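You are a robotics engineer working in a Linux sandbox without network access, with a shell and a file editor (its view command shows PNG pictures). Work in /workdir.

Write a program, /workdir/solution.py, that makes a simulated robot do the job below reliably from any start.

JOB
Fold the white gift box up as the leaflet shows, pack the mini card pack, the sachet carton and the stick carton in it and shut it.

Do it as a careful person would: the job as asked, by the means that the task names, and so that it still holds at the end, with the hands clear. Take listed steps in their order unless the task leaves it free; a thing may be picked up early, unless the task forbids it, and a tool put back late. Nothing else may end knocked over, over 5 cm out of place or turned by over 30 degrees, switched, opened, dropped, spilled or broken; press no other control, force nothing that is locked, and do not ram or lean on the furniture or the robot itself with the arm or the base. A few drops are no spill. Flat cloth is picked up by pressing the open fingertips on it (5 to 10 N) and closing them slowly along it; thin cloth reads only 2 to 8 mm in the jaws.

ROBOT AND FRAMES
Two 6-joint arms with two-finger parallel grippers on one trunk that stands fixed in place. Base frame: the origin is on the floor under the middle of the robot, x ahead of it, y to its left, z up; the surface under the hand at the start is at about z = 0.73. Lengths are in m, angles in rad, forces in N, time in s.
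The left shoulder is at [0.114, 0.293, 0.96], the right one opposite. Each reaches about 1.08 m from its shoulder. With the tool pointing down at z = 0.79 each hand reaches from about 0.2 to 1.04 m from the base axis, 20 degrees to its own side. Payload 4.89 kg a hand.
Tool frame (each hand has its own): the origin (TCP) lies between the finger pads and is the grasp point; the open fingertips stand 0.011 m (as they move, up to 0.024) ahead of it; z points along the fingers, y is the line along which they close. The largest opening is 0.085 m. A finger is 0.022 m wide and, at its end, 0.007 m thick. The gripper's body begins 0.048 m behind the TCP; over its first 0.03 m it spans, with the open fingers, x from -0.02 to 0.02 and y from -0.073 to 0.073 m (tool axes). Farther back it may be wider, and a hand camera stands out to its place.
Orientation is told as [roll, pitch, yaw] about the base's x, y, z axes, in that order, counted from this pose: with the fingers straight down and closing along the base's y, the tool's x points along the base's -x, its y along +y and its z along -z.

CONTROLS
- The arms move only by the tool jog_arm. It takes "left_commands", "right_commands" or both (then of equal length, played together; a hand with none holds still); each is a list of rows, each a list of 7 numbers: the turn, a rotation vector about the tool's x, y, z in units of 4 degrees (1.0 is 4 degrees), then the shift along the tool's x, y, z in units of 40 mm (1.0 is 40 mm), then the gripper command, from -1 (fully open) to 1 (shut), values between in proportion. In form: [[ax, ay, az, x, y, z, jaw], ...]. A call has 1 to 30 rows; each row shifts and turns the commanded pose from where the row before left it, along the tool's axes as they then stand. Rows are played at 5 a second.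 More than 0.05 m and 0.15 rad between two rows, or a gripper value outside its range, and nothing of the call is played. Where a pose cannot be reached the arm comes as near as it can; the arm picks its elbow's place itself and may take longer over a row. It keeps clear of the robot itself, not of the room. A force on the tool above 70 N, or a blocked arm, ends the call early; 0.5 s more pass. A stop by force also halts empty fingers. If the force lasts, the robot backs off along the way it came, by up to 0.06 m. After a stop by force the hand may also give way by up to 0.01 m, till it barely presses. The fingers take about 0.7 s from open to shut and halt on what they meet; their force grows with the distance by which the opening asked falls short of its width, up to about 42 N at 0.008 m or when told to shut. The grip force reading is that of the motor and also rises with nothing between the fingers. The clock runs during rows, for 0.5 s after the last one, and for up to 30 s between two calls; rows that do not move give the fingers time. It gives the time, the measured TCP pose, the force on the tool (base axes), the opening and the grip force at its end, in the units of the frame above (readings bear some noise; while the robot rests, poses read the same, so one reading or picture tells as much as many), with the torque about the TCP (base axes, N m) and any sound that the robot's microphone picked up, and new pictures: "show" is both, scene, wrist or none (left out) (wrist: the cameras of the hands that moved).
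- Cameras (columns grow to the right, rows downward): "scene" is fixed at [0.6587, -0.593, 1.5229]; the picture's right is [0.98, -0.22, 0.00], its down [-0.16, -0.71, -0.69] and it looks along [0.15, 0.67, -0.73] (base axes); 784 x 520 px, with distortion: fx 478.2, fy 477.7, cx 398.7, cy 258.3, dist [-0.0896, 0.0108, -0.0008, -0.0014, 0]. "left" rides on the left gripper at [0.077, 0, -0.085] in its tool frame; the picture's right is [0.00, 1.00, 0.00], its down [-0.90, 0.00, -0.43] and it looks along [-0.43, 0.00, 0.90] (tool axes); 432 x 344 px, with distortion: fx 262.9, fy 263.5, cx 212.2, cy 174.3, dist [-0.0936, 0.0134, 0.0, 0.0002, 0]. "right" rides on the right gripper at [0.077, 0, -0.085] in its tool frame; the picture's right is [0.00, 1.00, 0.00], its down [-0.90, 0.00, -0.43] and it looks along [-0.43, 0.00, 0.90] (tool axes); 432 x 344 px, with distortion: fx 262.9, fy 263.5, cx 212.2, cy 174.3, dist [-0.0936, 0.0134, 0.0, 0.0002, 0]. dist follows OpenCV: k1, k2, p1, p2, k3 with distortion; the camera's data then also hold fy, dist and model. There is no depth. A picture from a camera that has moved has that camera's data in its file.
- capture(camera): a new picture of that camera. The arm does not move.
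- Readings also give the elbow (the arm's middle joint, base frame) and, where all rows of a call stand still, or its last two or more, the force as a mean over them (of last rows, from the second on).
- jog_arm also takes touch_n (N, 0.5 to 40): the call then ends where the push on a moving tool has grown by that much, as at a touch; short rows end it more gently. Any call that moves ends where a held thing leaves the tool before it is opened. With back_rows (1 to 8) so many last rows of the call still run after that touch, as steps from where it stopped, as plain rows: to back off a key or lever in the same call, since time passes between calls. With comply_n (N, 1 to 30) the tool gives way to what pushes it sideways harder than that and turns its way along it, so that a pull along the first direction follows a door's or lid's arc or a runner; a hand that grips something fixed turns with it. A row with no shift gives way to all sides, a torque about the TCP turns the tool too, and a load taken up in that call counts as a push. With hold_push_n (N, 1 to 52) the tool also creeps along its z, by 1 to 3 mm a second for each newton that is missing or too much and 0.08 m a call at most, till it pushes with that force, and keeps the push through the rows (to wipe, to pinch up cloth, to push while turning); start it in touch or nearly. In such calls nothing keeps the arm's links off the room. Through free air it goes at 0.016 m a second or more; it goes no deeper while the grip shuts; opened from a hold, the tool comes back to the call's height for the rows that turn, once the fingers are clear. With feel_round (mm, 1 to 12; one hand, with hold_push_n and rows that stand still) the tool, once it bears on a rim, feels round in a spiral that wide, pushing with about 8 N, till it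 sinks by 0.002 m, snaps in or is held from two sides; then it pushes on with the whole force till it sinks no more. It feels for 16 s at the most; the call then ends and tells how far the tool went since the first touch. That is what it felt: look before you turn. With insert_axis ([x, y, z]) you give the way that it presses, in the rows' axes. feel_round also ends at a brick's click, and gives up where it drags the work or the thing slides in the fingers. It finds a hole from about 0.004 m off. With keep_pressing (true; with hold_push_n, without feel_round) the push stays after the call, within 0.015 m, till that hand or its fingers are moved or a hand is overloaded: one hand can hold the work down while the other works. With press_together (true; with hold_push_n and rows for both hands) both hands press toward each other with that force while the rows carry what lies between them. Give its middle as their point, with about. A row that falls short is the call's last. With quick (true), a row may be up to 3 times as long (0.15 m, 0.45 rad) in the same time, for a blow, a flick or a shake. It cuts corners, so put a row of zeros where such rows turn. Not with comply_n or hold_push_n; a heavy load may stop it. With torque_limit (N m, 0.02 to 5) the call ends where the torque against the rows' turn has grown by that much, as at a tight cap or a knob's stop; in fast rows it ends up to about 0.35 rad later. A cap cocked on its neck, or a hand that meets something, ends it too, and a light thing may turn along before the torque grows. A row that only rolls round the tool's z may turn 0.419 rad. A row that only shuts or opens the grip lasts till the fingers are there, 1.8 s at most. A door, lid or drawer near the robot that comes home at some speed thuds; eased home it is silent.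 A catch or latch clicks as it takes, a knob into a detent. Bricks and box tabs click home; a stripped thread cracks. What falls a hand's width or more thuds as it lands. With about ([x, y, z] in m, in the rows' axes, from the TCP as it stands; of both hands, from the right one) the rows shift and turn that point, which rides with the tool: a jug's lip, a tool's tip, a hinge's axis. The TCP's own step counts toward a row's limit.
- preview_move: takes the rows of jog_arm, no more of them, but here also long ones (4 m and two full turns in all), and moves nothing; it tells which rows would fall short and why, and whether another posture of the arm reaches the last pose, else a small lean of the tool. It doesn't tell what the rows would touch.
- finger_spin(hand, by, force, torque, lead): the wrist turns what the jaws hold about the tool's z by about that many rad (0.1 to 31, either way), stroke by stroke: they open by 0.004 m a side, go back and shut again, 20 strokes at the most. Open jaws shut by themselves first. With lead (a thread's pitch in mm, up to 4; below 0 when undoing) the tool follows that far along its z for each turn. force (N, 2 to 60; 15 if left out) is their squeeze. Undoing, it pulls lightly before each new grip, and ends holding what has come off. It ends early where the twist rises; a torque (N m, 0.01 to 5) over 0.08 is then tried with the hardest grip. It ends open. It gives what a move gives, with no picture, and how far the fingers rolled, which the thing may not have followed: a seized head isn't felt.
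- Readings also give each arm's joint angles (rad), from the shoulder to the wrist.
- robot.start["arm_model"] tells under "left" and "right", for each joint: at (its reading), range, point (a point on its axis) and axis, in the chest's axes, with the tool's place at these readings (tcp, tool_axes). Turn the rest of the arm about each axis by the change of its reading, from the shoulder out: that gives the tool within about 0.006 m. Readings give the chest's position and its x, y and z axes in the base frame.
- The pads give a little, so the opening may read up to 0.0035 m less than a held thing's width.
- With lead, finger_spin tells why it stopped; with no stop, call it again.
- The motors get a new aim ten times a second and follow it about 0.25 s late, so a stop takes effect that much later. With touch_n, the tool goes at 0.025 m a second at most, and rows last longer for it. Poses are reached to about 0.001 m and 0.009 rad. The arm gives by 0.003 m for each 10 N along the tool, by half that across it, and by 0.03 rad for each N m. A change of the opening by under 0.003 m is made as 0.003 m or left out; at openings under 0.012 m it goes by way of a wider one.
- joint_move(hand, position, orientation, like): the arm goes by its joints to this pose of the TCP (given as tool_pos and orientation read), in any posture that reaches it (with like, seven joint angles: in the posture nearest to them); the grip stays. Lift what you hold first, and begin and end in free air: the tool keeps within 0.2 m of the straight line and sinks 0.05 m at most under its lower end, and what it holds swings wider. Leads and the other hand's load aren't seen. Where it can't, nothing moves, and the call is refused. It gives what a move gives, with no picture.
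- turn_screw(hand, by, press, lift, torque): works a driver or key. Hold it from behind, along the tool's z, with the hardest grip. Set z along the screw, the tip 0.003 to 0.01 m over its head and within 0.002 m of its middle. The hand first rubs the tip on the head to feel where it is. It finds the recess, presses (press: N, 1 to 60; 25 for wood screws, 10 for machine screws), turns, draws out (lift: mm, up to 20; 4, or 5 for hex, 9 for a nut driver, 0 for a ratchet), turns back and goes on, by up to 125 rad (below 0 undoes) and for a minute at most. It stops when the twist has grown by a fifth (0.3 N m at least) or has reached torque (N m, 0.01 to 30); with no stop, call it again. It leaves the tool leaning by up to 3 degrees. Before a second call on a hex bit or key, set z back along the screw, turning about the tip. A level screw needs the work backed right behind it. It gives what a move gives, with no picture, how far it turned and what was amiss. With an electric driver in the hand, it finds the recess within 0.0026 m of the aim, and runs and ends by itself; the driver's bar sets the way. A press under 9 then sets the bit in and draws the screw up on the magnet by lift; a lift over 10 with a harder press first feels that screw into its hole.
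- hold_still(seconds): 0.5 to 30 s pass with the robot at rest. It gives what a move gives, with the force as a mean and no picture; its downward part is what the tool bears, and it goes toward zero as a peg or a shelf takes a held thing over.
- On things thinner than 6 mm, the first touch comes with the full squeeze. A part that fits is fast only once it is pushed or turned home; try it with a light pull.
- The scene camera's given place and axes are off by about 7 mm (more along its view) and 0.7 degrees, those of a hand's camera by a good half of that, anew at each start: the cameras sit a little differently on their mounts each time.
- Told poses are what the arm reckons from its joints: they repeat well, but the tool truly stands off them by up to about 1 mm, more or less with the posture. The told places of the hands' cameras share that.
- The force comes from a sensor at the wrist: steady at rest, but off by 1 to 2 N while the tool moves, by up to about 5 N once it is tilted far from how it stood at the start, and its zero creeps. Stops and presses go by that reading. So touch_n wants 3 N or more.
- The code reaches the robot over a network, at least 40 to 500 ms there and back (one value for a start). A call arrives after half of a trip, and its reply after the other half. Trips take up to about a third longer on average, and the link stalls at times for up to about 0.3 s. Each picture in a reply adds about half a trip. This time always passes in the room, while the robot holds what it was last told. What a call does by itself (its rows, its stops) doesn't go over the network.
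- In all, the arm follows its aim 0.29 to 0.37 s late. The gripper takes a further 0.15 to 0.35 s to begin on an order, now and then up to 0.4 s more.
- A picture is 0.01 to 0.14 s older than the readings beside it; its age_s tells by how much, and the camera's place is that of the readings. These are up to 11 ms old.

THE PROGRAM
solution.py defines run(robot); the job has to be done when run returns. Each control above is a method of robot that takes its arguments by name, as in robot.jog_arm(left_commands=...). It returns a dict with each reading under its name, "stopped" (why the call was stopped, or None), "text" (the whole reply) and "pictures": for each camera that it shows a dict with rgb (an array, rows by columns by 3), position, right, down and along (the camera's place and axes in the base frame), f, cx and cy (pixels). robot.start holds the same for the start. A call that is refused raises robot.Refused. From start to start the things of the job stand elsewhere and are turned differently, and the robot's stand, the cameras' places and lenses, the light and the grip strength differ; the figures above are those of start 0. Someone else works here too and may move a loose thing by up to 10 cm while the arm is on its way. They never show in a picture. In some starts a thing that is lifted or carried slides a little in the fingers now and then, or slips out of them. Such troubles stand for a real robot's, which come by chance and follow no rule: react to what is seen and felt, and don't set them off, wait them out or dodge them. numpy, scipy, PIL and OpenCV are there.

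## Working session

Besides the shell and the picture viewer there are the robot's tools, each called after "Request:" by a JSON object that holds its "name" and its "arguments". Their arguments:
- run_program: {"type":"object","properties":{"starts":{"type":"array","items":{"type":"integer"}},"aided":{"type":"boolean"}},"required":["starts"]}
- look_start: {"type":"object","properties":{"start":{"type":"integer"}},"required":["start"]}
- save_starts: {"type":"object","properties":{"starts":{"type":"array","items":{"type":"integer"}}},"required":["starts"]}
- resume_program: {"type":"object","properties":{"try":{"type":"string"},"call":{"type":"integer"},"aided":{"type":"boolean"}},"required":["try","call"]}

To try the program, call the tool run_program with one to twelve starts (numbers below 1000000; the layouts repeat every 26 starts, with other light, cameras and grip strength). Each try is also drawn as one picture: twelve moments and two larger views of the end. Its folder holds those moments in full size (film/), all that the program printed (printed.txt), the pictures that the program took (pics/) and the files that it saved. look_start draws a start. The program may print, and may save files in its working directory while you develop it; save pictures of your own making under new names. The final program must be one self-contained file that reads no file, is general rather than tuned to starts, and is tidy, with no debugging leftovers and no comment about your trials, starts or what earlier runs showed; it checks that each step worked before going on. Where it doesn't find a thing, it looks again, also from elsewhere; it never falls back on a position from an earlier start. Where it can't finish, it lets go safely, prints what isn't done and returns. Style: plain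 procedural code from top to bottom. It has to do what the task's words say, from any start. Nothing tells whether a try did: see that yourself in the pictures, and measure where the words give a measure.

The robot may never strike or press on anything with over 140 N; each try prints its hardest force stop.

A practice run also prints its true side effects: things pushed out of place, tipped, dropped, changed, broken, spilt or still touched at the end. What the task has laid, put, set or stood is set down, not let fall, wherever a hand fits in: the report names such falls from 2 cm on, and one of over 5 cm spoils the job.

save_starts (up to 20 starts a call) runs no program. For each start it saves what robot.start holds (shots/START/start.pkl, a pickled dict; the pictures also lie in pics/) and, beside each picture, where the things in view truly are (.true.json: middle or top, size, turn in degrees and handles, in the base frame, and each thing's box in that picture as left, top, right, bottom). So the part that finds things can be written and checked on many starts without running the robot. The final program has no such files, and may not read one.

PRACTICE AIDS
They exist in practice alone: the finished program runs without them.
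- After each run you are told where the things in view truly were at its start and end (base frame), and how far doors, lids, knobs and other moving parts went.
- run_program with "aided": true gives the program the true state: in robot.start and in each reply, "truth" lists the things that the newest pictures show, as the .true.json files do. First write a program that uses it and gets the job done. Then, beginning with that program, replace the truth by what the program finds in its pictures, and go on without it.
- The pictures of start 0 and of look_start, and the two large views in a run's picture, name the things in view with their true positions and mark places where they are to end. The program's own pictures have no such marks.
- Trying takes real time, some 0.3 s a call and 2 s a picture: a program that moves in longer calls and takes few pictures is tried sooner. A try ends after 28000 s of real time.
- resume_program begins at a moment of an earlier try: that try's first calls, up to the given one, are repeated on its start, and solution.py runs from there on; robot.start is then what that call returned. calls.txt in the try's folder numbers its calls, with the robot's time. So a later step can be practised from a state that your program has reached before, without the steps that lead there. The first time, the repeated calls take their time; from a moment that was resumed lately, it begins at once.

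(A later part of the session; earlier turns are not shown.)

```bash
cd /workdir; ls; ls dev; wc -l dev/*.py
```

```text
dev
pics
runs
shots
solution.py
start0
harness.py
kin.py
last
lay.py
lib0.py
lib1.py
m1.png
m2.png
mk
mock.py
mont.py
p_fold.py
p_lid.py
p_move.py
poses.py
util.py
   64 dev/harness.py
   56 dev/kin.py
   13 dev/lay.py
   37 dev/lib0.py
  119 dev/lib1.py
   57 dev/mock.py
   14 dev/mont.py
  248 dev/p_fold.py
   75 dev/p_lid.py
  226 dev/p_move.py
   34 dev/poses.py
   25 dev/util.py
  968 total
```

```bash
cd /workdir; cat dev/p_move.py
```

```text
import re

import cv2
import numpy as np
from scipy.spatial.transform import Rotation

# Box frame, in mm: origin under the middle of the base, +x toward the side
# that faces the robot, +y toward the lid, +z up from the table.
SIDE_X, EAR_Y, WALL_Y, WALL = 101.5, 78.2, 81.5, 58.2
LID_Y, FLAP_Y, WING_X = 139.7, 292.6, 97.0
EAR, WING, FLAP, STRIP, INNER = 58.8, 45.0, 49.4, 6.9, 54.6
HALF = 1.5
X, Y, Z = np.eye(3)
ARM_BASE = {"left": np.array([60.0, 420.0, 960.0]), "right": np.array([60.0, -420.0, 960.0])}

state = {}


class Unfinished(Exception):
    """A step cannot be completed."""


# ---------------------------------------------------------------- geometry

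def turn(axis, degrees):
    return Rotation.from_rotvec(np.asarray(axis, float) * np.radians(degrees)).as_matrix()


def heading(vector):
    return float(np.degrees(np.arctan2(vector[1], vector[0])))


def unit(degrees):
    return np.array([np.cos(np.radians(degrees)), np.sin(np.radians(degrees)), 0.0])


def wrap(degrees, period=360.0):
    return (degrees + period / 2) % period - period / 2


def attitude(camera=0.0, toward=0.0, lean=0.0):
    """Tool axes: camera on the side `camera`, top leaning by `lean` to the side `toward`."""
    return turn(unit(toward + 90), lean) @ turn(Z, camera) @ np.diag([1.0, -1.0, -1.0])


def box_axes():
    return turn(Z, state["yaw"])


def to_world(point):
    return state["origin"] + np.asarray(point, float) @ box_axes().T


def to_box(point):
    return (np.asarray(point, float) - state["origin"]) @ box_axes()


def shoulder_side(hand):
    return heading(to_box(ARM_BASE[hand]))


def tip_length(opening):
    """How far the fingertips stand ahead of the TCP."""
    return np.sqrt(57.5 ** 2 - (opening / 2 - 5.7) ** 2) - 33.0


def bulge(axes, direction):
    """How far the shut fingertips reach from their middle along a direction."""
    return 11 * abs(axes[:, 0] @ direction) + 6.5 * abs(axes[:, 1] @ direction)


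# ---------------------------------------------------------------- motion

def measured(hand):
    reply = state["reply"]
    axes = Rotation.from_euler("xyz", reply[hand + "_orientation"]).as_matrix() @ np.diag([-1.0, 1.0, -1.0])
    return 1000 * np.array(reply[hand + "_tool_pos"]), axes


def opening(hand):
    return 1000 * state["reply"][hand + "_grip_width"]


def fingertips(waypoint):
    place, axes, gap = waypoint
    return to_box(place + axes[:, 2] * tip_length(gap))


def tip(hand):
    return fingertips((*measured(hand), opening(hand)))


def force(hand):
    """Force on the tool in box axes, counted from its last rest in free air."""
    return (np.array(state["reply"][hand + "_force"]) - state[hand + "_zero"]) @ box_axes()


def settle(hand):
    """Take the present pose and force of a free hand as its reference."""
    state[hand] = measured(hand)
    state[hand + "_zero"] = np.array(state["reply"][hand + "_force"])


def at(point, axes, gap=0.0):
    """Waypoint with the middle of the fingertips at a point of the box frame."""
    axes = box_axes() @ axes
    return to_world(point) - axes[:, 2] * tip_length(gap), axes, gap


def shifted(hand, shift, gap=None):
    place, axes = state[hand]
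    return place + box_axes() @ np.asarray(shift, float), axes, state[hand + "_gap"] if gap is None else gap


def lean_and_twist(hand, place, axes):
    """Split tool axes into a lean and a twist that never crosses the wrist's end stop."""
    up = -axes[:, 2]
    lean = unit(heading(up) + 90) * np.arccos(np.clip(up[2], -1, 1))
    twist = heading(Rotation.from_rotvec(-lean).apply(axes[:, 0]))
    inward = ARM_BASE[hand] - place - 242 * up
    offset = np.degrees(np.arcsin(min(1.0, 134 / np.hypot(*inward[:2]))))
    middle = heading(inward) + (offset if hand == "left" else -offset)
    return np.append(lean, middle + wrap(twist - middle)), middle


def plan(hand, waypoints, step):
    """Rows of jog_arm through the waypoints, with the pose after each row."""
    place, axes = state[hand]
    rows, poses = [], []
    for goal, goal_axes, gap in waypoints:
        begin = place
        first, first_middle = lean_and_twist(hand, place, axes)
        last, last_middle = lean_and_twist(hand, goal, goal_axes)
        last[3] += wrap(last_middle - first_middle) - (last_middle - first_middle)
        if Rotation.from_matrix(axes.T @ goal_axes).magnitude() < 0.6:
            last[3] = first[3] + wrap(last[3] - first[3])
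        swing = np.linalg.norm(last[:3] - first[:3]) ** 2 + np.radians(last[3] - first[3]) ** 2
        count = max(1, int(np.ceil(max(np.linalg.norm(goal - begin) / step, np.sqrt(swing) / 0.125) - 1e-6)))
        for share in np.arange(1, count + 1) / count:
            mix = first + share * (last - first)
            new_axes = Rotation.from_rotvec(mix[:3]).as_matrix() @ attitude(mix[3])
            new_place = begin + share * (goal - begin)
            spin = Rotation.from_matrix(axes.T @ new_axes).as_rotvec(degrees=True)
            rows.append([*(spin / 4), *(axes.T @ (new_place - place) / 40), np.clip(1 - gap / 42.5, -1, 1)])
            place, axes = new_place, new_axes
            poses.append((place, axes, gap))
    return [[float(value) for value in row] for row in rows], poses


def move(hand, waypoints, step=45.0, rest=0, carrying=False, **options):
    """Play the waypoints; tells whether the move ran to its end."""
    rows, poses = plan(hand, waypoints, step)
    rows += [[0.0] * 6 + rows[-1][6:]] * rest
    state[hand + "_gap"] = waypoints[-1][2]
    for first in range(0, len(rows), 30):
        state["reply"] = state["robot"].jog_arm(**{hand + "_commands": rows[first:first + 30]}, **options)
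        why = state["reply"]["stopped"]
        if why:
            state[hand] = measured(hand)
            row = re.search(r"row (\d+)", why)
            if "left the tool" in why and not carrying:
                done = first + (int(row.group(1)) - 1 if row else 0)
                return move(hand, poses[min(done, len(poses) - 1):], step * 1.01, rest, **options)
            return False
    state[hand] = measured(hand) if "hold_push_n" in options else poses[-1][:2]
    return True


def wait(seconds):
    state["reply"] = state["robot"].hold_still(seconds=seconds)


def travel(hand, waypoints, step=45.0):
    """Move through free air and make sure that the hand got there."""
    for allowed in (2.5, 5.0):
        done = move(hand, waypoints, step, rest=1)
        settle(hand)
        waypoints = waypoints[-1:]
        place, axes = state[hand]
        askew = np.degrees(Rotation.from_matrix(axes.T @ waypoints[0][1]).magnitude())
        if not done:
            break
        if np.linalg.norm(place - waypoints[0][0]) < allowed and askew < allowed / 1.5:
            return
    raise Unfinished(f"the {hand} hand did not reach its place")


def rise(hand, height=130.0):
    """Waypoint straight above the present one."""
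    place, axes = state[hand]
    return shifted(hand, Z * max(0.0, height - to_box(place + 24 * axes[:, 2])[2]))


def go_over(hand, point, axes, gap=0.0, height=130.0):
    """Rise, cross over and come down to a point of the box frame."""
    travel(hand, [rise(hand, height), at((point[0], point[1], max(height, point[2])), axes, gap), at(point, axes, gap)])


def unpin(hand):
    """Lift a pressing hand off the card."""
    move(hand, [shifted(hand, -35 * state[hand][1][:, 2] @ box_axes())], rest=1)
    settle(hand)


def pin(hand, x, y, axes, push=22.0, height=2 * HALF):
    """Hold the card down with shut fingertips until the hand is moved again."""
    level = height + bulge(axes, Z)
    go_over(hand, (x, y, level + 5), axes)
    move(hand, [at((x, y, level - 8 - 25 * (1 + axes[2, 2])), axes)], step=5)
    move(hand, [shifted(hand, 0 * Z)], rest=3, hold_push_n=push, keep_pressing=True)
    note("pin", hand, None)
    state["origin"] = to_world(0.85 * (tip(hand) - (x, y, 0)) * (1, 1, 0))
    if force(hand)[2] < 0.5 * push or tip(hand)[2] > level + 5:
        raise Unfinished("the card could not be held down")


def leaning_left(lean, toward=-45.0):
    """Axes for the left hand that lean to the near front, camera up and clear of the wrist's stop."""
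    return attitude(min(toward + 180, shoulder_side("left") + 165), toward, lean)


def park(hand):
    """Take a hand up and aside, out of the other's way."""
    place = (250, -220, 150) if hand == "left" else (-40, 220, 200)
    travel(hand, [rise(hand), at(place, attitude(shoulder_side(hand)))])
```

```bash
cd /workdir; cat dev/p_fold.py
```

```text
# ---------------------------------------------------------------- folding

def flap_path(hinge, outward, length, axes, angles, depth, squeeze=0.0):
    """Fingertip waypoints that turn a flap about a level hinge through the given angles.

    The finger's face bears on the flap's edge, `depth` from its tip, until the flap
    passes the finger's own slope; from there the fingertip bears on the flap's back.
    """
    across = np.cross(outward, Z)
    along = axes[:, 2] - across * (axes[:, 2] @ across)
    along /= np.linalg.norm(along)
    face = np.cross(across, along) * np.sign(np.cross(across, along) @ (Z - outward))
    waypoints = []
    for angle, deep, extra in zip(*np.broadcast_arrays(angles, depth, squeeze)):
        cos, sin = np.cos(np.radians(angle)), np.sin(np.radians(angle))
        radial, ahead = cos * outward + sin * Z, cos * Z - sin * outward
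        edge = hinge + length * radial - HALF * ahead
        if radial @ face < 0:
            point = edge + deep * along + face * (extra - bulge(axes, face))
        else:
            point = edge - deep * radial + ahead * (extra - bulge(axes, ahead))
        waypoints.append(at(point, axes))
    return waypoints


def prise_up(hand, hinge, outward, length, axes, lift=35.0):
    """Lift a flap that lies flat on the table by pressing a fingertip against its edge."""
    half = bulge(axes, outward)
    foot = hinge * (1, 1, 0)
    go_over(hand, foot + outward * (length + half + 7) + 5 * Z, axes)
    move(hand, [at(foot + outward * (length + half + 7) - 2.5 * Z, axes)], step=4, rest=1)
    radius = length - 3
    for _ in range(5):
        move(hand, [at(foot + outward * (radius + half) - 2.5 * Z, axes)], step=3, rest=1)
        push = force(hand) @ outward
        note("edge", hand, None)
        if push > 7:
            break
        radius -= 2.5 if push < 3.5 else 1.5
    else:
        raise Unfinished("no edge was felt")
    radius += (push - 10) / 2.8
    floor = tip(hand)[2]
    path = []
    for angle in np.radians(np.linspace(lift / 17, lift, 12)):
        radial = np.cos(angle) * outward + np.sin(angle) * Z
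        path.append(at(foot + radial * radius + outward * half - 1.0 * Z, axes))
    move(hand, path, rest=0)
    note("prised", hand)
    move(hand, [at(foot + outward * (radius + half + 8) + 20 * Z, axes), at(foot + outward * (radius + half + 8) + 2 * Z, axes)])
    return hinge + outward * (radius + 4 - length)


def fold_from_table(hand, hinge, outward, length, axes, goal, dwell=6.0):
    hinge = prise_up(hand, hinge, outward, length, axes)
    angles = np.append(np.arange(14.0, goal, 6.0), goal)
    depth = np.interp(angles, [14, 45, 85, 130], [0.2 * length, 0.2 * length, 0.28 * length, 0.34 * length])
    move(hand, flap_path(hinge, outward, length, axes, angles, depth, np.interp(angles, [40, 70], [2.5, 1.0])))
    wait(dwell)
    note("folded", hand)
    back = np.arange(goal - 15, 0.4 * goal - 15, -15.0)
    move(hand, flap_path(hinge, outward, length, axes, back, 0.3 * length))


def fold_from_below(hand, hinge, outward, length, axes, goal, dwell=6.0):
    angles = np.append(np.arange(0.0, goal, 6.0), goal)
    depth = np.interp(angles, [45, 90], [0.3 * length, 0.3 * length])
    path = flap_path(hinge, outward, length, axes, angles, depth, np.interp(angles, [0, 6], [-6, 1.0]))
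    go_over(hand, fingertips(path[0]) + outward * 32, axes)
    move(hand, path)
    wait(dwell)
    note("folded", hand)
    move(hand, flap_path(hinge, outward, length, axes, np.arange(goal - 15, 0.4 * goal - 15, -15.0), 0.3 * length))


def table_side():
    """Direction from the robot into the table, and the one along its edge to the right."""
    return unit(state["table"][0]), unit(state["table"][0] - 90)


def drag_to_edge():
    inward, rightward = table_side()
    goal = state["station"] + 35 * inward
    for _ in range(6):
        way = (goal - state["origin"]) @ box_axes() * (1, 1, 0)
        if np.linalg.norm(way) < 18:
            return
        stroke = way * min(1.55, 240 / np.linalg.norm(way))
        start = 70 * rightward @ box_axes() - 0.15 * stroke
        go_over("right", start + 9 * Z, attitude(0), 85, height=90)
        move("right", [at(start - 2 * Z, attitude(0), 85)], step=4)
        move("right", [at(start + stroke - 2 * Z, attitude(0), 85)], step=15)
        travel("right", [rise("right", 150)])
        locate()
    raise Unfinished("the blank could not be drawn to the table's edge")


def fold_far_side():
    travel("right", [rise("right"), at((-175, 15, 130), attitude(90))])
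    pin("left", 35, -45, leaning_left(33, shoulder_side("left") - 15))
    fold_from_table("right", np.array([-SIDE_X, 15, HALF]), -X, WALL, attitude(90, 0, 2), 157)
    travel("right", [rise("right")])
    unpin("left")
    park("left")
    locate()


def slide_box(hand, grip, axes, origin, yaw):
    """With a wall pinched at `grip`, slide the box to a new place on the table."""
    begin, begin_yaw = state["origin"], state["yaw"]
    path = []
    for share in np.linspace(0.1, 1, 10):
        state["origin"], state["yaw"] = begin + share * (origin - begin), begin_yaw + share * wrap(yaw - begin_yaw)
        path.append(at(grip, axes))
    move(hand, path, step=20, rest=1)


def place_box(origin, yaw):
    """Pinch the far side and slide the box to a new place."""
    axes, grip = attitude(90), np.array([-SIDE_X, 20, 38])
    go_over("right", grip, axes, 50)
    move("right", [at(grip, axes, 25), at(grip, axes)], rest=3)
    note("pinched", "right")
    slide_box("right", grip, axes, origin, yaw)
    move("right", [shifted("right", 0 * X, 50)], rest=3)
    travel("right", [rise("right")])
    locate()


def square_up():
    inward, _ = table_side()
    room = state["table"][1] - ARM_BASE["right"] @ inward
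    place_box(state["station"], state["table"][0] + 180 + np.interp(room, [280, 420], [16, 0]))


def fold_near_side():
    pin("right", -35, 35, attitude(90))
    fold_from_below("left", np.array([SIDE_X, -35, HALF]), X, WALL, attitude(-40, -40, 45), 164)
    travel("left", [rise("left")])
    unpin("right")
    travel("right", [rise("right")])
    locate()


def fold_ear(hand, sx, sy, axes):
    """Sweep an ear in by its tip with shut fingers; pushed higher up, it would dig into the wall below."""
    points = []
    for angle in np.linspace(-38 + 4 * sx, 152 - 6 * sy, 16):
        cos, sin = np.cos(np.radians(angle)), np.sin(np.radians(angle))
        radial, ahead = np.array([-sx * sin, sy * cos, 0]), np.array([-sx * cos, -sy * sin, 0])
        overhang = max(0.0, 30 * (axes[:, 2] @ ahead) / axes[2, 2])
        reach = np.interp(angle, [45, 100], [49, 42]) * radial - ahead * (HALF + bulge(axes, ahead) + overhang)
        points.append(reach + (sx * SIDE_X, sy * EAR_Y, 26))
    go_over(hand, points[0], axes, height=90)
    if not move(hand, [at(point, axes) for point in points], touch_n=14):
        raise Unfinished("an ear stuck")
    wait(2.0 - sy)
    note("ear", hand)
    move(hand, [at(point, axes) for point in points[:6:-2]] + [at(points[7] + 55 * Z, axes)])


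def straighten_side(hand, sx, axes):
    """Push a side upright again; it sags while its ears are folded."""
    hinge = np.array([sx * SIDE_X, -15, HALF])
    path = flap_path(hinge, sx * X, WALL, axes, [64.0, 80.0, 99.0], 12.0)
    go_over(hand, fingertips(path[0]), axes, height=80)
    move(hand, path[1:], step=2.5, touch_n=5)
    note("straight", hand)
    move(hand, path[:1])


def fold_ears():
    travel("right", [rise("right"), at((-140, -110, 130), attitude(90))])
    pin("left", 28, -50, leaning_left(35), 26)
    fold_ear("right", -1, -1, attitude(135))
    fold_ear("right", -1, 1, attitude(45))
    straighten_side("right", -1, attitude(90))
    fold_ear("right", 1, 1, attitude(135))
    travel("right", [at((-40, 130, 130), attitude(90))])
    unpin("left")
    park("left")
    locate()
    pin("right", -30, 40, attitude(90, 150, 8), 26)
    fold_ear("left", 1, -1, attitude(shoulder_side("left") + 165, -70, 28))
    straighten_side("left", 1, attitude(-40, -40, 45))
    locate()


def raise_front():
    axes = attitude(-25, -25, 50)
    hinge = np.array([0, -WALL_Y, HALF])
    points = []
    for angle in np.radians(np.arange(0, 91, 7.5)):
        radial, ahead = np.cos(angle) * -Y + np.sin(angle) * Z, np.cos(angle) * Z + np.sin(angle) * Y
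        under = 15 * np.cos(angle) + HALF + bulge(axes, ahead)
        points.append(hinge + 88 * X + np.interp(angle, [0, 1.57], [85, 48]) * radial - under * ahead)
    go_over("left", points[0] + (45, 0, -8), axes, height=90)
    move("left", [at(points[0] - 8 * Z, axes)] + [at(point, axes) for point in points], rest=1)
    note("front", "left")
    move("left", [at(point, axes) for point in points[:3:-2]] + [at(points[4] + 50 * X, axes)])
    note("front", "left")


def straddle(outer, inner, lean=21.0):
    """Tip middle, axes and opening that put the left fingertips on two (y, z) points."""
    span = np.subtract(inner, outer)
    pitch = np.degrees(np.arctan2(span[1], span[0]))
    middle = np.append(30.0, np.add(inner, outer) / 2) + turn(X, pitch) @ Z * 11 * np.sin(np.radians(lean))
    return middle, turn(X, pitch) @ attitude(0, 0, lean), float(np.linalg.norm(span))


def roll_front():
    path = []
    for angle in np.arange(0.0, 181.0, 7.5):
        half, full = np.radians(angle / 2), np.radians(angle)
        radial = np.array([np.sin(full), np.cos(full)])
        reach = np.interp(angle, [90, 135, 150], [41, 52, 64])
        inner = (np.array([-WALL_Y, WALL + HALF]) + STRIP * np.array([np.sin(half), np.cos(half)])
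                 + (min(reach, INNER), reach) * radial + HALF * np.array([-radial[1], radial[0]]))
        inner[1] = max(inner[1], np.interp(angle, [160, 180], [5.5, 8.5]))
        outer = np.array([min(-WALL_Y - HALF, inner[0] - np.interp(angle, [0, 45, 90], [38, 33, 0])), 0.0])
        outer[1] = inner[1] - (inner[0] - outer[0]) * np.tan(np.radians(np.interp(angle, [0, 45, 90, 130], [55, 55, 22, 0])))
        path.append(straddle(outer, inner))
    first, axes, gap = path[0]
    start = first + (0, -92, -34)
    travel("left", [at(start + (90, -10, 10), axes, gap), at(start, axes, gap)])
    move("left", [at(first + (0, -45, -8), axes, gap), at(first, axes, gap)], step=10, rest=1)
    move("left", [at(*pose) for pose in path[1:17]], step=5, rest=1)
    note("fork", "left")
    for k in range(17, 23, 2):
        move("left", [at(*pose) for pose in path[k:k + 2]], step=3, rest=1)
        note("fork", "left")
    middle, axes, gap = path[-1]
    move("left", [at(middle, axes, 0)], step=2, rest=2)
    note("pinch", "left")
    move("left", [at(middle, axes, 40)], rest=3)
    note("open", "left")


def seat_tabs():
    """Press the wall's top down so that the tabs go right into their slots."""
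    axes = attitude(0, 0, 15)
    top = np.array([25, -WALL_Y + 5, WALL + 2 * HALF + bulge(axes, Z)])
    travel("left", [rise("left", 85), at(top + 12 * Z, axes)])
    move("left", [at(top - 7 * Z, axes)], step=4)
    move("left", [shifted("left", 0 * Z)], rest=8, hold_push_n=26)
    note("seat", "left")
    unpin("left")
```

```bash
cd /workdir; cat dev/p_lid.py; cat dev/harness.py; cat dev/mk; cat dev/last
```

```text
# ---------------------------------------------------------------- the lid

def make_room_for_lid():
    park("left")
    unpin("right")
    _, rightward = table_side()
    place_box(state["station"] - 112 * rightward, state["table"][0] + 180)


def fold_flap():
    travel("right", [rise("right"), at((-15, 350, 130), attitude(0))])
    pin("left", 25, 178, leaning_left(36, -50))
    fold_from_table("right", np.array([-10, FLAP_Y, HALF]), Y, FLAP, attitude(0, -90, 2), 184)


def fold_far_wing():
    fold_from_table("right", np.array([-WING_X, 228, HALF]), -X, WING, attitude(90, 0, 2), 166)
    travel("right", [rise("right")])
    unpin("left")
    park("left")
    locate()


def fold_near_wing():
    pin("right", -40, 205, attitude(90, 150, 8))
    fold_from_below("left", np.array([WING_X, 222, HALF]), X, WING, attitude(-62, -62, 46), 170)
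    travel("left", [rise("left")])
    unpin("right")


def raise_lid():
    """Tilt the back wall up from below, so that a finger can later get behind the lid."""
    pin("right", -20, 0, attitude(135, 180, 6), 28)
    axes = attitude(-30, -30, 50)
    hinge = np.array([88, WALL_Y, HALF])
    points = []
    for angle in np.radians(np.arange(0, 81, 8)):
        radial, ahead = np.cos(angle) * Y + np.sin(angle) * Z, np.cos(angle) * Z - np.sin(angle) * Y
        points.append(hinge + 44 * radial - (HALF + 13 * np.cos(angle) + 7 * np.sin(angle) + bulge(axes, ahead)) * ahead)
    go_over("left", points[0] + (48, 0, -8), axes, height=90)
    move("left", [at(points[0] - 8 * Z, axes)] + [at(point, axes) for point in points])
    wait(3)
    note("lid", "left")
    move("left", [at(point, axes) for point in points[:3:-2]] + [at(points[3] + 50 * X, axes)])
    note("lid", "left")
    travel("left", [rise("left")])
    unpin("right")
    travel("right", [rise("right", 230)])
    locate()


def shut_lid():
    axes = attitude(90, 90, 20)
    hinge, length = np.array([0, WALL_Y, HALF]), FLAP_Y + HALF - WALL_Y
    path = flap_path(hinge, Y, length, axes, np.arange(28.0, 90.0, 4.0), 25.0)
    go_over("right", fingertips(path[0]) + 15 * Y, axes, height=230)
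    pin("left", 15, -75, attitude(30, -50, 30), 28, WALL + 2 * HALF)
    for k in range(0, 16, 4):
        move("right", path[k:k + 4], rest=1)
        note("lift", "right")
    hinge, length = np.array([0, WALL_Y, WALL + HALF]), FLAP_Y - LID_Y
    for part in ([90, 95, 100, 105, 110, 115], [120, 125, 130], [135, 140, 145]):
        move("right", flap_path(hinge, Y, length, axes, part, 32.0), touch_n=10, rest=1)
        note("over", "right")
    unpin("left")
    travel("left", [at((70, -160, 110), attitude(30, -50, 30))])
    for part in ([150, 155, 160], [165, 170], [175, 180], [182]):
        move("right", flap_path(hinge, Y, length, axes, part, 32.0), touch_n=10, rest=1)
        note("down", "right")
    wait(6)
    note("held", "right")
    travel("right", [rise("right", 150)])
    note("free", "right")
    wait(10)
    note("free", "right")
# ---- DEV
import pickle,traceback
np.set_printoptions(precision=1,suppress=True,linewidth=200)
LOG=open('log.txt','w')
def log(*a): print(*a,file=LOG,flush=True)
REF={'':(0,0),'right side':(130.6,0),'left side':(-130.6,0),'lid':(0,216.3),'back wall':(0,110.8),'front wall':(0,-110.7),'lid flap':(0,317.3),'inner wall':(0,-174.9),'right lid wing':(119.5,219.7),'left lid wing':(-119.5,219.7)}
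def things(r):
    t=r.get('truth') or []
    if isinstance(t,dict): t=t['things']
    return {x['name'].replace('white gift box','').strip():x for x in t}
def angles(r): return ' '.join(''.join(w[0] for w in k.split())+':%.0f'%v['now'] for k,v in things(r).items() if 'now' in v and abs(v['now'])>0.9)
def truth_pose(r):
    T=things(r); A=[];B=[]
    if '' not in T: return None
    for k,v in REF.items():
        if k in T and abs(T[k].get('now',0))<1 and T[k]['centre'][2]<0.7325: A.append(v);B.append(T[k]['centre'][:2])
    if len(A)<2: return np.r_[np.array(T['']['centre'][:2])*1000,730],T['']['yaw']
    A=np.array(A,float);B=np.array(B)*1000
    yaw=np.degrees(np.angle(np.sum(((B-B.mean(0))@[1,1j])*np.conj((A-A.mean(0))@[1,1j]))))
    return np.r_[B.mean(0)-turn(Z,yaw)[:2,:2]@A.mean(0),730],yaw
def peek():
    h=state['robot']; return h.jog_arm(left_commands=[[0]*6+[float(np.clip(1-state['left_gap']/42.5,-1,1))]],right_commands=[[0]*6+[float(np.clip(1-state['right_gap']/42.5,-1,1))]],show='both')
def truth_locate():
    r=state['robot'].capture(camera='scene'); p=truth_pose(r); a=angles(r)
    if p is None or VERB>1:
        r=state['robot'].capture(camera='right'); p=truth_pose(r) or p; a+=' | '+angles(r)
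    if p is None: log('no truth'); return
    log('  loc',to_box(p[0])[:2] if 'yaw' in state else p[0],'%.1f'%wrap(p[1]-state.get('yaw',0)),a)
    state['origin'],state['yaw']=p
def note(tag,hand,cam='scene'):
    r=state['reply']; e=(measured(hand)[0]-state[hand][0])@box_axes()
    snd=[l[:60] for l in r['text'].split('\n') if 'sound' in l or 'heard' in l]
    a=''
    if cam and VERB:
        q=state['robot'].capture(camera=hand if VERB==1 and cam=='scene' else cam); a=angles(q)
    log(f"{tag} {hand[0]} t{r['time']:.0f}",tip(hand),'e',e,'F',force(hand),'w%.1f'%opening(hand),a,*snd)
_move=move
def move(hand,waypoints,*a,**k):
    ok=_move(hand,waypoints,*a,**k); r=state['reply']
    snd=[l[:80] for l in r['text'].split('\n') if 'sound' in l or 'heard' in l]
    if snd: log('   ',*snd)
    if not ok: log('   stop',hand[0],tip(hand),'F',force(hand),r['stopped'][:110])
    return ok
EDGES={24:(0,575),1:(-45,622),0:(0,580),20:(-45,615),22:(-45,640)}
def dev_survey():
    truth_locate(); k=min(EDGES,key=lambda s:np.linalg.norm(np.array(POS[s])-state['origin'][:2])); state['table']=EDGES[k]
    inward,rightward=table_side(); s=state['origin']@rightward
    state['station']=inward*(state['table'][1]+65)+rightward*(120 if state['table'][0]==0 else max(-150,s-35))+730*Z
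POS={24:(792,102),1:(554,-578),0:(771,45),20:(515,-587),22:(756,-331)}
if 'locate' not in globals(): locate=truth_locate
if 'survey' not in globals(): survey=dev_survey
def run(robot):
    state.update(pickle.loads(SAVED) if SAVED else {}); state['robot']=robot; state['reply']=robot.start
    if not SAVED:
        for h in('left','right'): settle(h); state[h+'_gap']=85.
    try:
        for s in STAGES:
            log('==',s,'t%.0f'%state['reply']['time']); globals()[s]()
            r=state['reply']
            pickle.dump((r['time'],{k:v for k,v in state.items() if k not in('robot','reply')}),open(s+'.pkl','wb'))
    except Exception as e:
        log('FAIL',repr(e),[f'{f.name}:{f.lineno}' for f in traceback.extract_tb(e.__traceback__)][1:])
        for h in('left','right'): log(h,tip(h),'e',(measured(h)[0]-state[h][0])@box_axes(),'F',force(h),'q',np.degrees(state['reply'][h+'_joint angles']).round())
        log(state['reply']['text'][:200].split('\n')[0]); log(angles(peek()))
#!/usr/bin/env python
"dev/mk stage1,stage2 [run_no after_stage] [v=N]"
import sys,glob,pickle,os
os.chdir('/workdir')
a=[x for x in sys.argv[1:] if '=' not in x]; o=dict(x.split('=') for x in sys.argv[1:] if '=' in x)
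parts=[p for p in('move','see','fold','pack','lid') if os.path.exists(f'dev/p_{p}.py') and p not in o.get('skip','')]
s='\n'.join(open(f'dev/p_{p}.py').read() for p in parts); saved=None
if len(a)>1:
    d=glob.glob(f'runs/{int(a[1]):03d}_*')[0]; t,st=pickle.load(open(f'{d}/{a[2]}.pkl','rb')); saved=pickle.dumps(st)
    c=[l.split() for l in open(d+'/calls.txt')]; n=min(c,key=lambda l:(round(abs(float(l[1])-t),1),l[3]=='capture'))
    print('resume',os.path.basename(d),n)
s+=f"\nVERB={o.get('v',1)}\nSAVED={saved!r}\nSTAGES={a[0].split(',')!r}\n"+open('dev/harness.py').read()
if os.path.exists('dev/extra.py'): s+=open('dev/extra.py').read()
open('solution.py','w').write(s); compile(s,'s','exec')
cd /workdir; d=$(ls -d runs/* | tail -1); cat $d/log.txt | sed 's/  */ /g; s/\[ /[/g; s/ \]/]/g' | cut -c1-${1:-170}
```

```bash
cd /workdir; dev/last; ls runs | tail -3; ls runs/033*; ls runs/033*/pics | head -60; cat dev/mont.py dev/util.py
```

```text
== raise_lid t408
pin r t415 [-21. -0.3 3.3] e [0. 0. 0.] F [2.4 2. 27.] w0.0 
lid l t425 [88.3 108. 40.] e [0.3 1. -1.6] F [2.9 2.7 -1.8] w0.0 rbe:89 iw:98 ls:89 fw:90 bw:82 rlw:94 wt:82 lbe:89 rs:89 l:-1 llw:76
lid l t428 [137. 131.4 -3.6] e [-0.9 -0.3 -0.4] F [-0.1 0. 0.1] w0.0 iw:98 ls:89 fw:90 wt:82 lbe:83 rbe:83 bw:31 rlw:94 rs:89 l:-2 llw:78
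 loc [-4.3 -2.9] -0.2 rlw:94 rbe:83 rs:89 l:-2 lf:102 bw:31 wt:82 iw:98 ls:89 fw:90 lbe:83
== shut_lid t434
pin l t444 [12.7 -73.2 60.8] e [0. 0. 0.] F [8.1 -3.7 23.4] w0.0 
lift r t447 [1.6 245.8 109.2] e [-0.3 0.2 -0.5] F [0.4 0.5 -0.2] w0.0 wt:90 lf:102 fw:90 iw:89 l:2 rlw:94 rs:89 llw:78 ls:89 rbe:85 bw:38
lift r t450 [1.2 202.1 149.1] e [-0.7 0.2 -0.5] F [-0.3 -0.3 -0.4] w0.0 wt:91 lf:102 fw:90 iw:88 l:2 rlw:94 rs:89 llw:78 ls:89 rbe:87 bw:54
lift r t452 [2. 150.1 175.4] e [0.1 0.2 -0.6] F [-0.1 0.2 -0.6] w0.0 wt:92 lf:102 fw:90 iw:88 l:4 rlw:94 rs:90 llw:78 ls:90 rbe:88 bw:69
lift r t454 [1.4 98.1 187.9] e [-0.5 -0.5 -0.6] F [-0.1 0.6 -0.7] w0.0 wt:92 lf:102 fw:90 iw:87 l:7 rlw:94 rs:90 llw:78 ls:90 bw:84 rbe:89
over r t459 [-0.3 39. 172.4] e [-0.3 0.1 -0.8] F [-0.6 1.1 -0.1] w0.0 wt:92 lf:102 fw:90 iw:87 l:24 rlw:94 llw:78 rs:90 ls:90 bw:90 rbe:90
over r t462 [-0.5 9.9 157.] e [-0.5 0.7 0.2] F [-0.8 3.7 2.9] w0.0 wt:92 lf:102 fw:90 iw:87 l:38 rlw:94 llw:78 rs:90 ls:90 bw:90 lbe:90
 stop r [-0.9 8.4 157.9] F [0.4 3.2 1.6] stopped in row 2 (right hand): the force on the tool changed by as much as was asked; the commanded pose now l
over r t463 [-0.9 8.4 157.9] e [0. 0. 0.] F [0.4 3.2 1.6] w0.0 wt:92 lf:102 fw:90 iw:87 l:38 rlw:94 llw:79 rs:90 ls:90 bw:90 lbe:90
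FAIL Unfinished('the left hand did not reach its place') ['shut_lid:542', 'travel:185']
left [71.1 -154.4 107.5] e [0. 0. 0.] F [0. 0. 0.] q [32. 52. 0. 64. 131. 63. 20.]
right [-1.8 10.2 156.] e [-1. 1.8 -1.9] F [0.6 -0.2 0.1] q [-23. 6. 0. 125. 139. 72. -67.]
time: 468.1
l:32 lf:102 llw:79 rfe:90 wt:92 rlw:94 fw:90 iw:87 bw:90 lbe:90 rs:90
031_start1
032_start1
033_start1
calls.txt
film
film.png
log.txt
pics
printed.txt
raise_lid.pkl
solution.py
216_left.json
216_left.png
218_left.json
218_left.png
222_scene.json
222_scene.png
228_right.json
228_right.png
230_right.json
230_right.png
232_right.json
232_right.png
234_right.json
234_right.png
237_right.json
237_right.png
239_right.json
239_right.png
241_right.json
241_right.png
245_left.json
245_left.png
245_right.json
245_right.png
245_scene.json
245_scene.png
import sys,cv2,numpy as np
def mont(files,cols,w,out):
    ims=[]
    for f in files:
        im=cv2.imread(f) if isinstance(f,str) else f
        h=int(im.shape[0]*w/im.shape[1]); im=cv2.resize(im,(w,h),interpolation=cv2.INTER_AREA if w<im.shape[1] else cv2.INTER_CUBIC)
        if isinstance(f,str): cv2.putText(im,'/'.join(f.split('/')[-3:]),(3,12),0,0.4,(0,255,255),1)
        ims.append(im)
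    H=max(i.shape[0] for i in ims)
    ims=[np.pad(i,((0,H-i.shape[0]),(0,0),(0,0))) for i in ims]
    while len(ims)%cols: ims.append(np.zeros_like(ims[0]))
    cv2.imwrite(out,np.vstack([np.hstack(ims[i:i+cols]) for i in range(0,len(ims),cols)]))
if __name__=='__main__':
    mont(sys.argv[4:],int(sys.argv[2]),int(sys.argv[3]),sys.argv[1])
import json,pickle,cv2,numpy as np
np.set_printoptions(precision=4,suppress=True,linewidth=200)
def loadpic(base):
    base=base.replace('.png','')
    c=json.load(open(base+'.json'))
    c={k:(np.array(v) if isinstance(v,list) else v) for k,v in c.items()}
    c['rgb']=cv2.imread(base+'.png')[:,:,::-1].copy()
    return c
def K(c): return np.array([[c['f'],0,c['cx']],[0,c['fy'],c['cy']],[0,0,1.]])
def rays(c,px):
    u=cv2.undistortPointsIter(np.array(px,float).reshape(-1,1,2),K(c),np.array(c['dist'],float),None,None,(3,30,1e-9)).reshape(-1,2)
    return u[:,:1]*c['right']+u[:,1:]*c['down']+c['along']
def onplane(c,px,z):
    d=rays(c,px); t=(z-c['position'][2])/d[:,2]
    return c['position']+d*t[:,None]
def project(c,P):
    P=np.asarray(P,float)-c['position']
    z=P@c['along']; x=P@c['right']/z; y=P@c['down']/z
    k1,k2,p1,p2,k3=c['dist']; r=x*x+y*y; s=1+r*(k1+r*(k2+r*k3))
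    return np.stack([c['f']*(x*s+2*p1*x*y+p2*(r+2*x*x))+c['cx'],c['fy']*(y*s+p1*(r+2*y*y)+2*p2*x*y)+c['cy']],-1)
def ortho(c,o,ex,ey,w,h,res):
    u,v=np.meshgrid(np.arange(w)*res,np.arange(h)*res)
    P=np.array(o)+u[...,None]*np.array(ex)+v[...,None]*np.array(ey)
    m=project(c,P).astype(np.float32)
    return cv2.remap(c['rgb'],m[...,0],m[...,1],cv2.INTER_CUBIC)
```

```bash
cd /workdir; python dev/mont.py dev/m1.png 3 500 runs/033_start1/pics/{216_left,218_left,222_scene,234_right,241_right,245_scene}.png; ls runs/033_start1/film
```

```text
00_275s.png
01_292s.png
02_308s.png
03_326s.png
04_344s.png
05_363s.png
06_404s.png
07_425s.png
08_434s.png
09_459s.png
10_470s.png
11_471s.png
```

View /workdir/dev/m1.png

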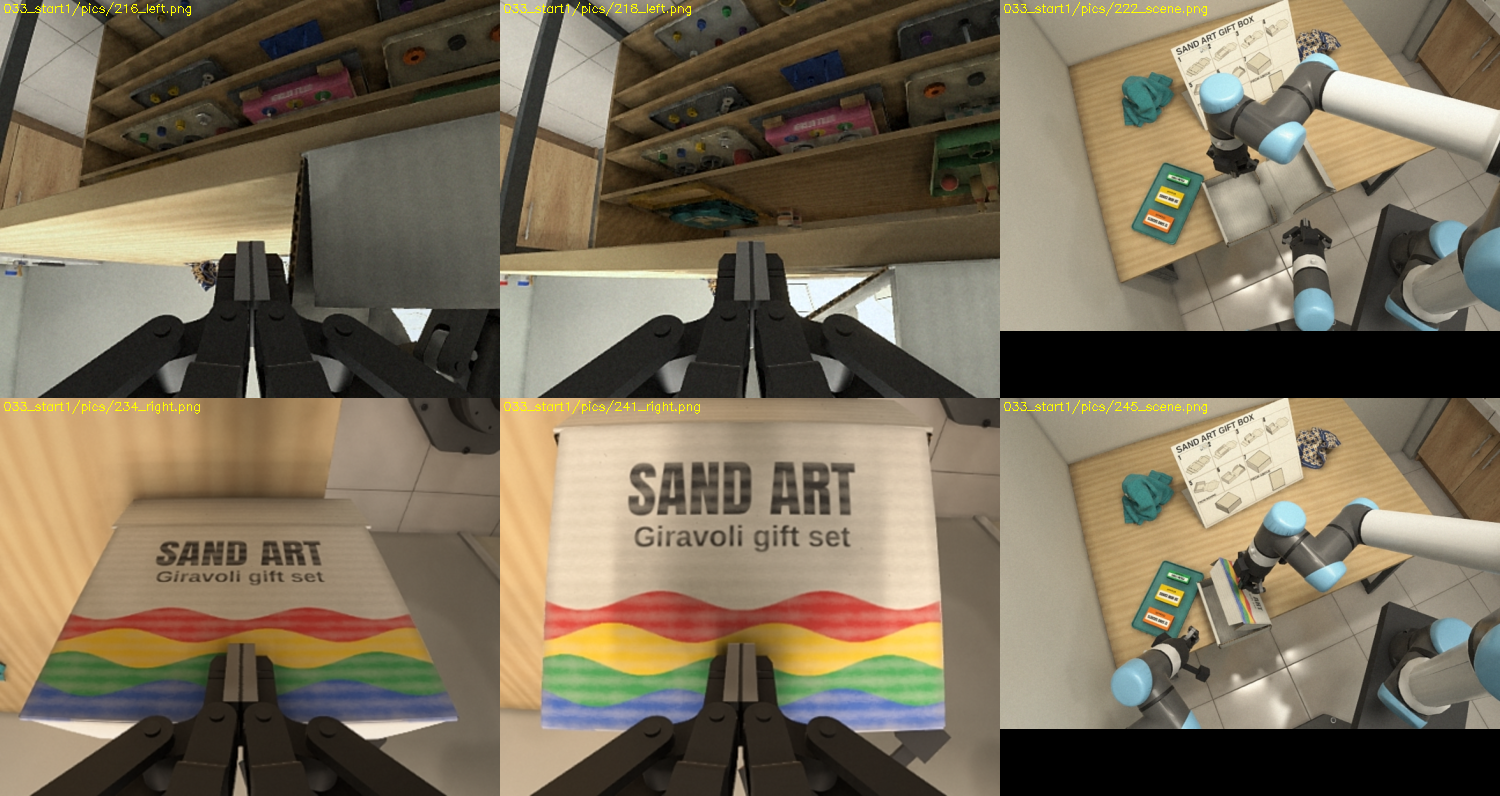

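```bash
cd /workdir; python dev/mont.py dev/m1.png 2 760 runs/033_start1/film/{07_425s,08_434s,09_459s,11_471s}.png; cat runs/033_start1/printed.txt | head -50
```

```text
(no output)
```

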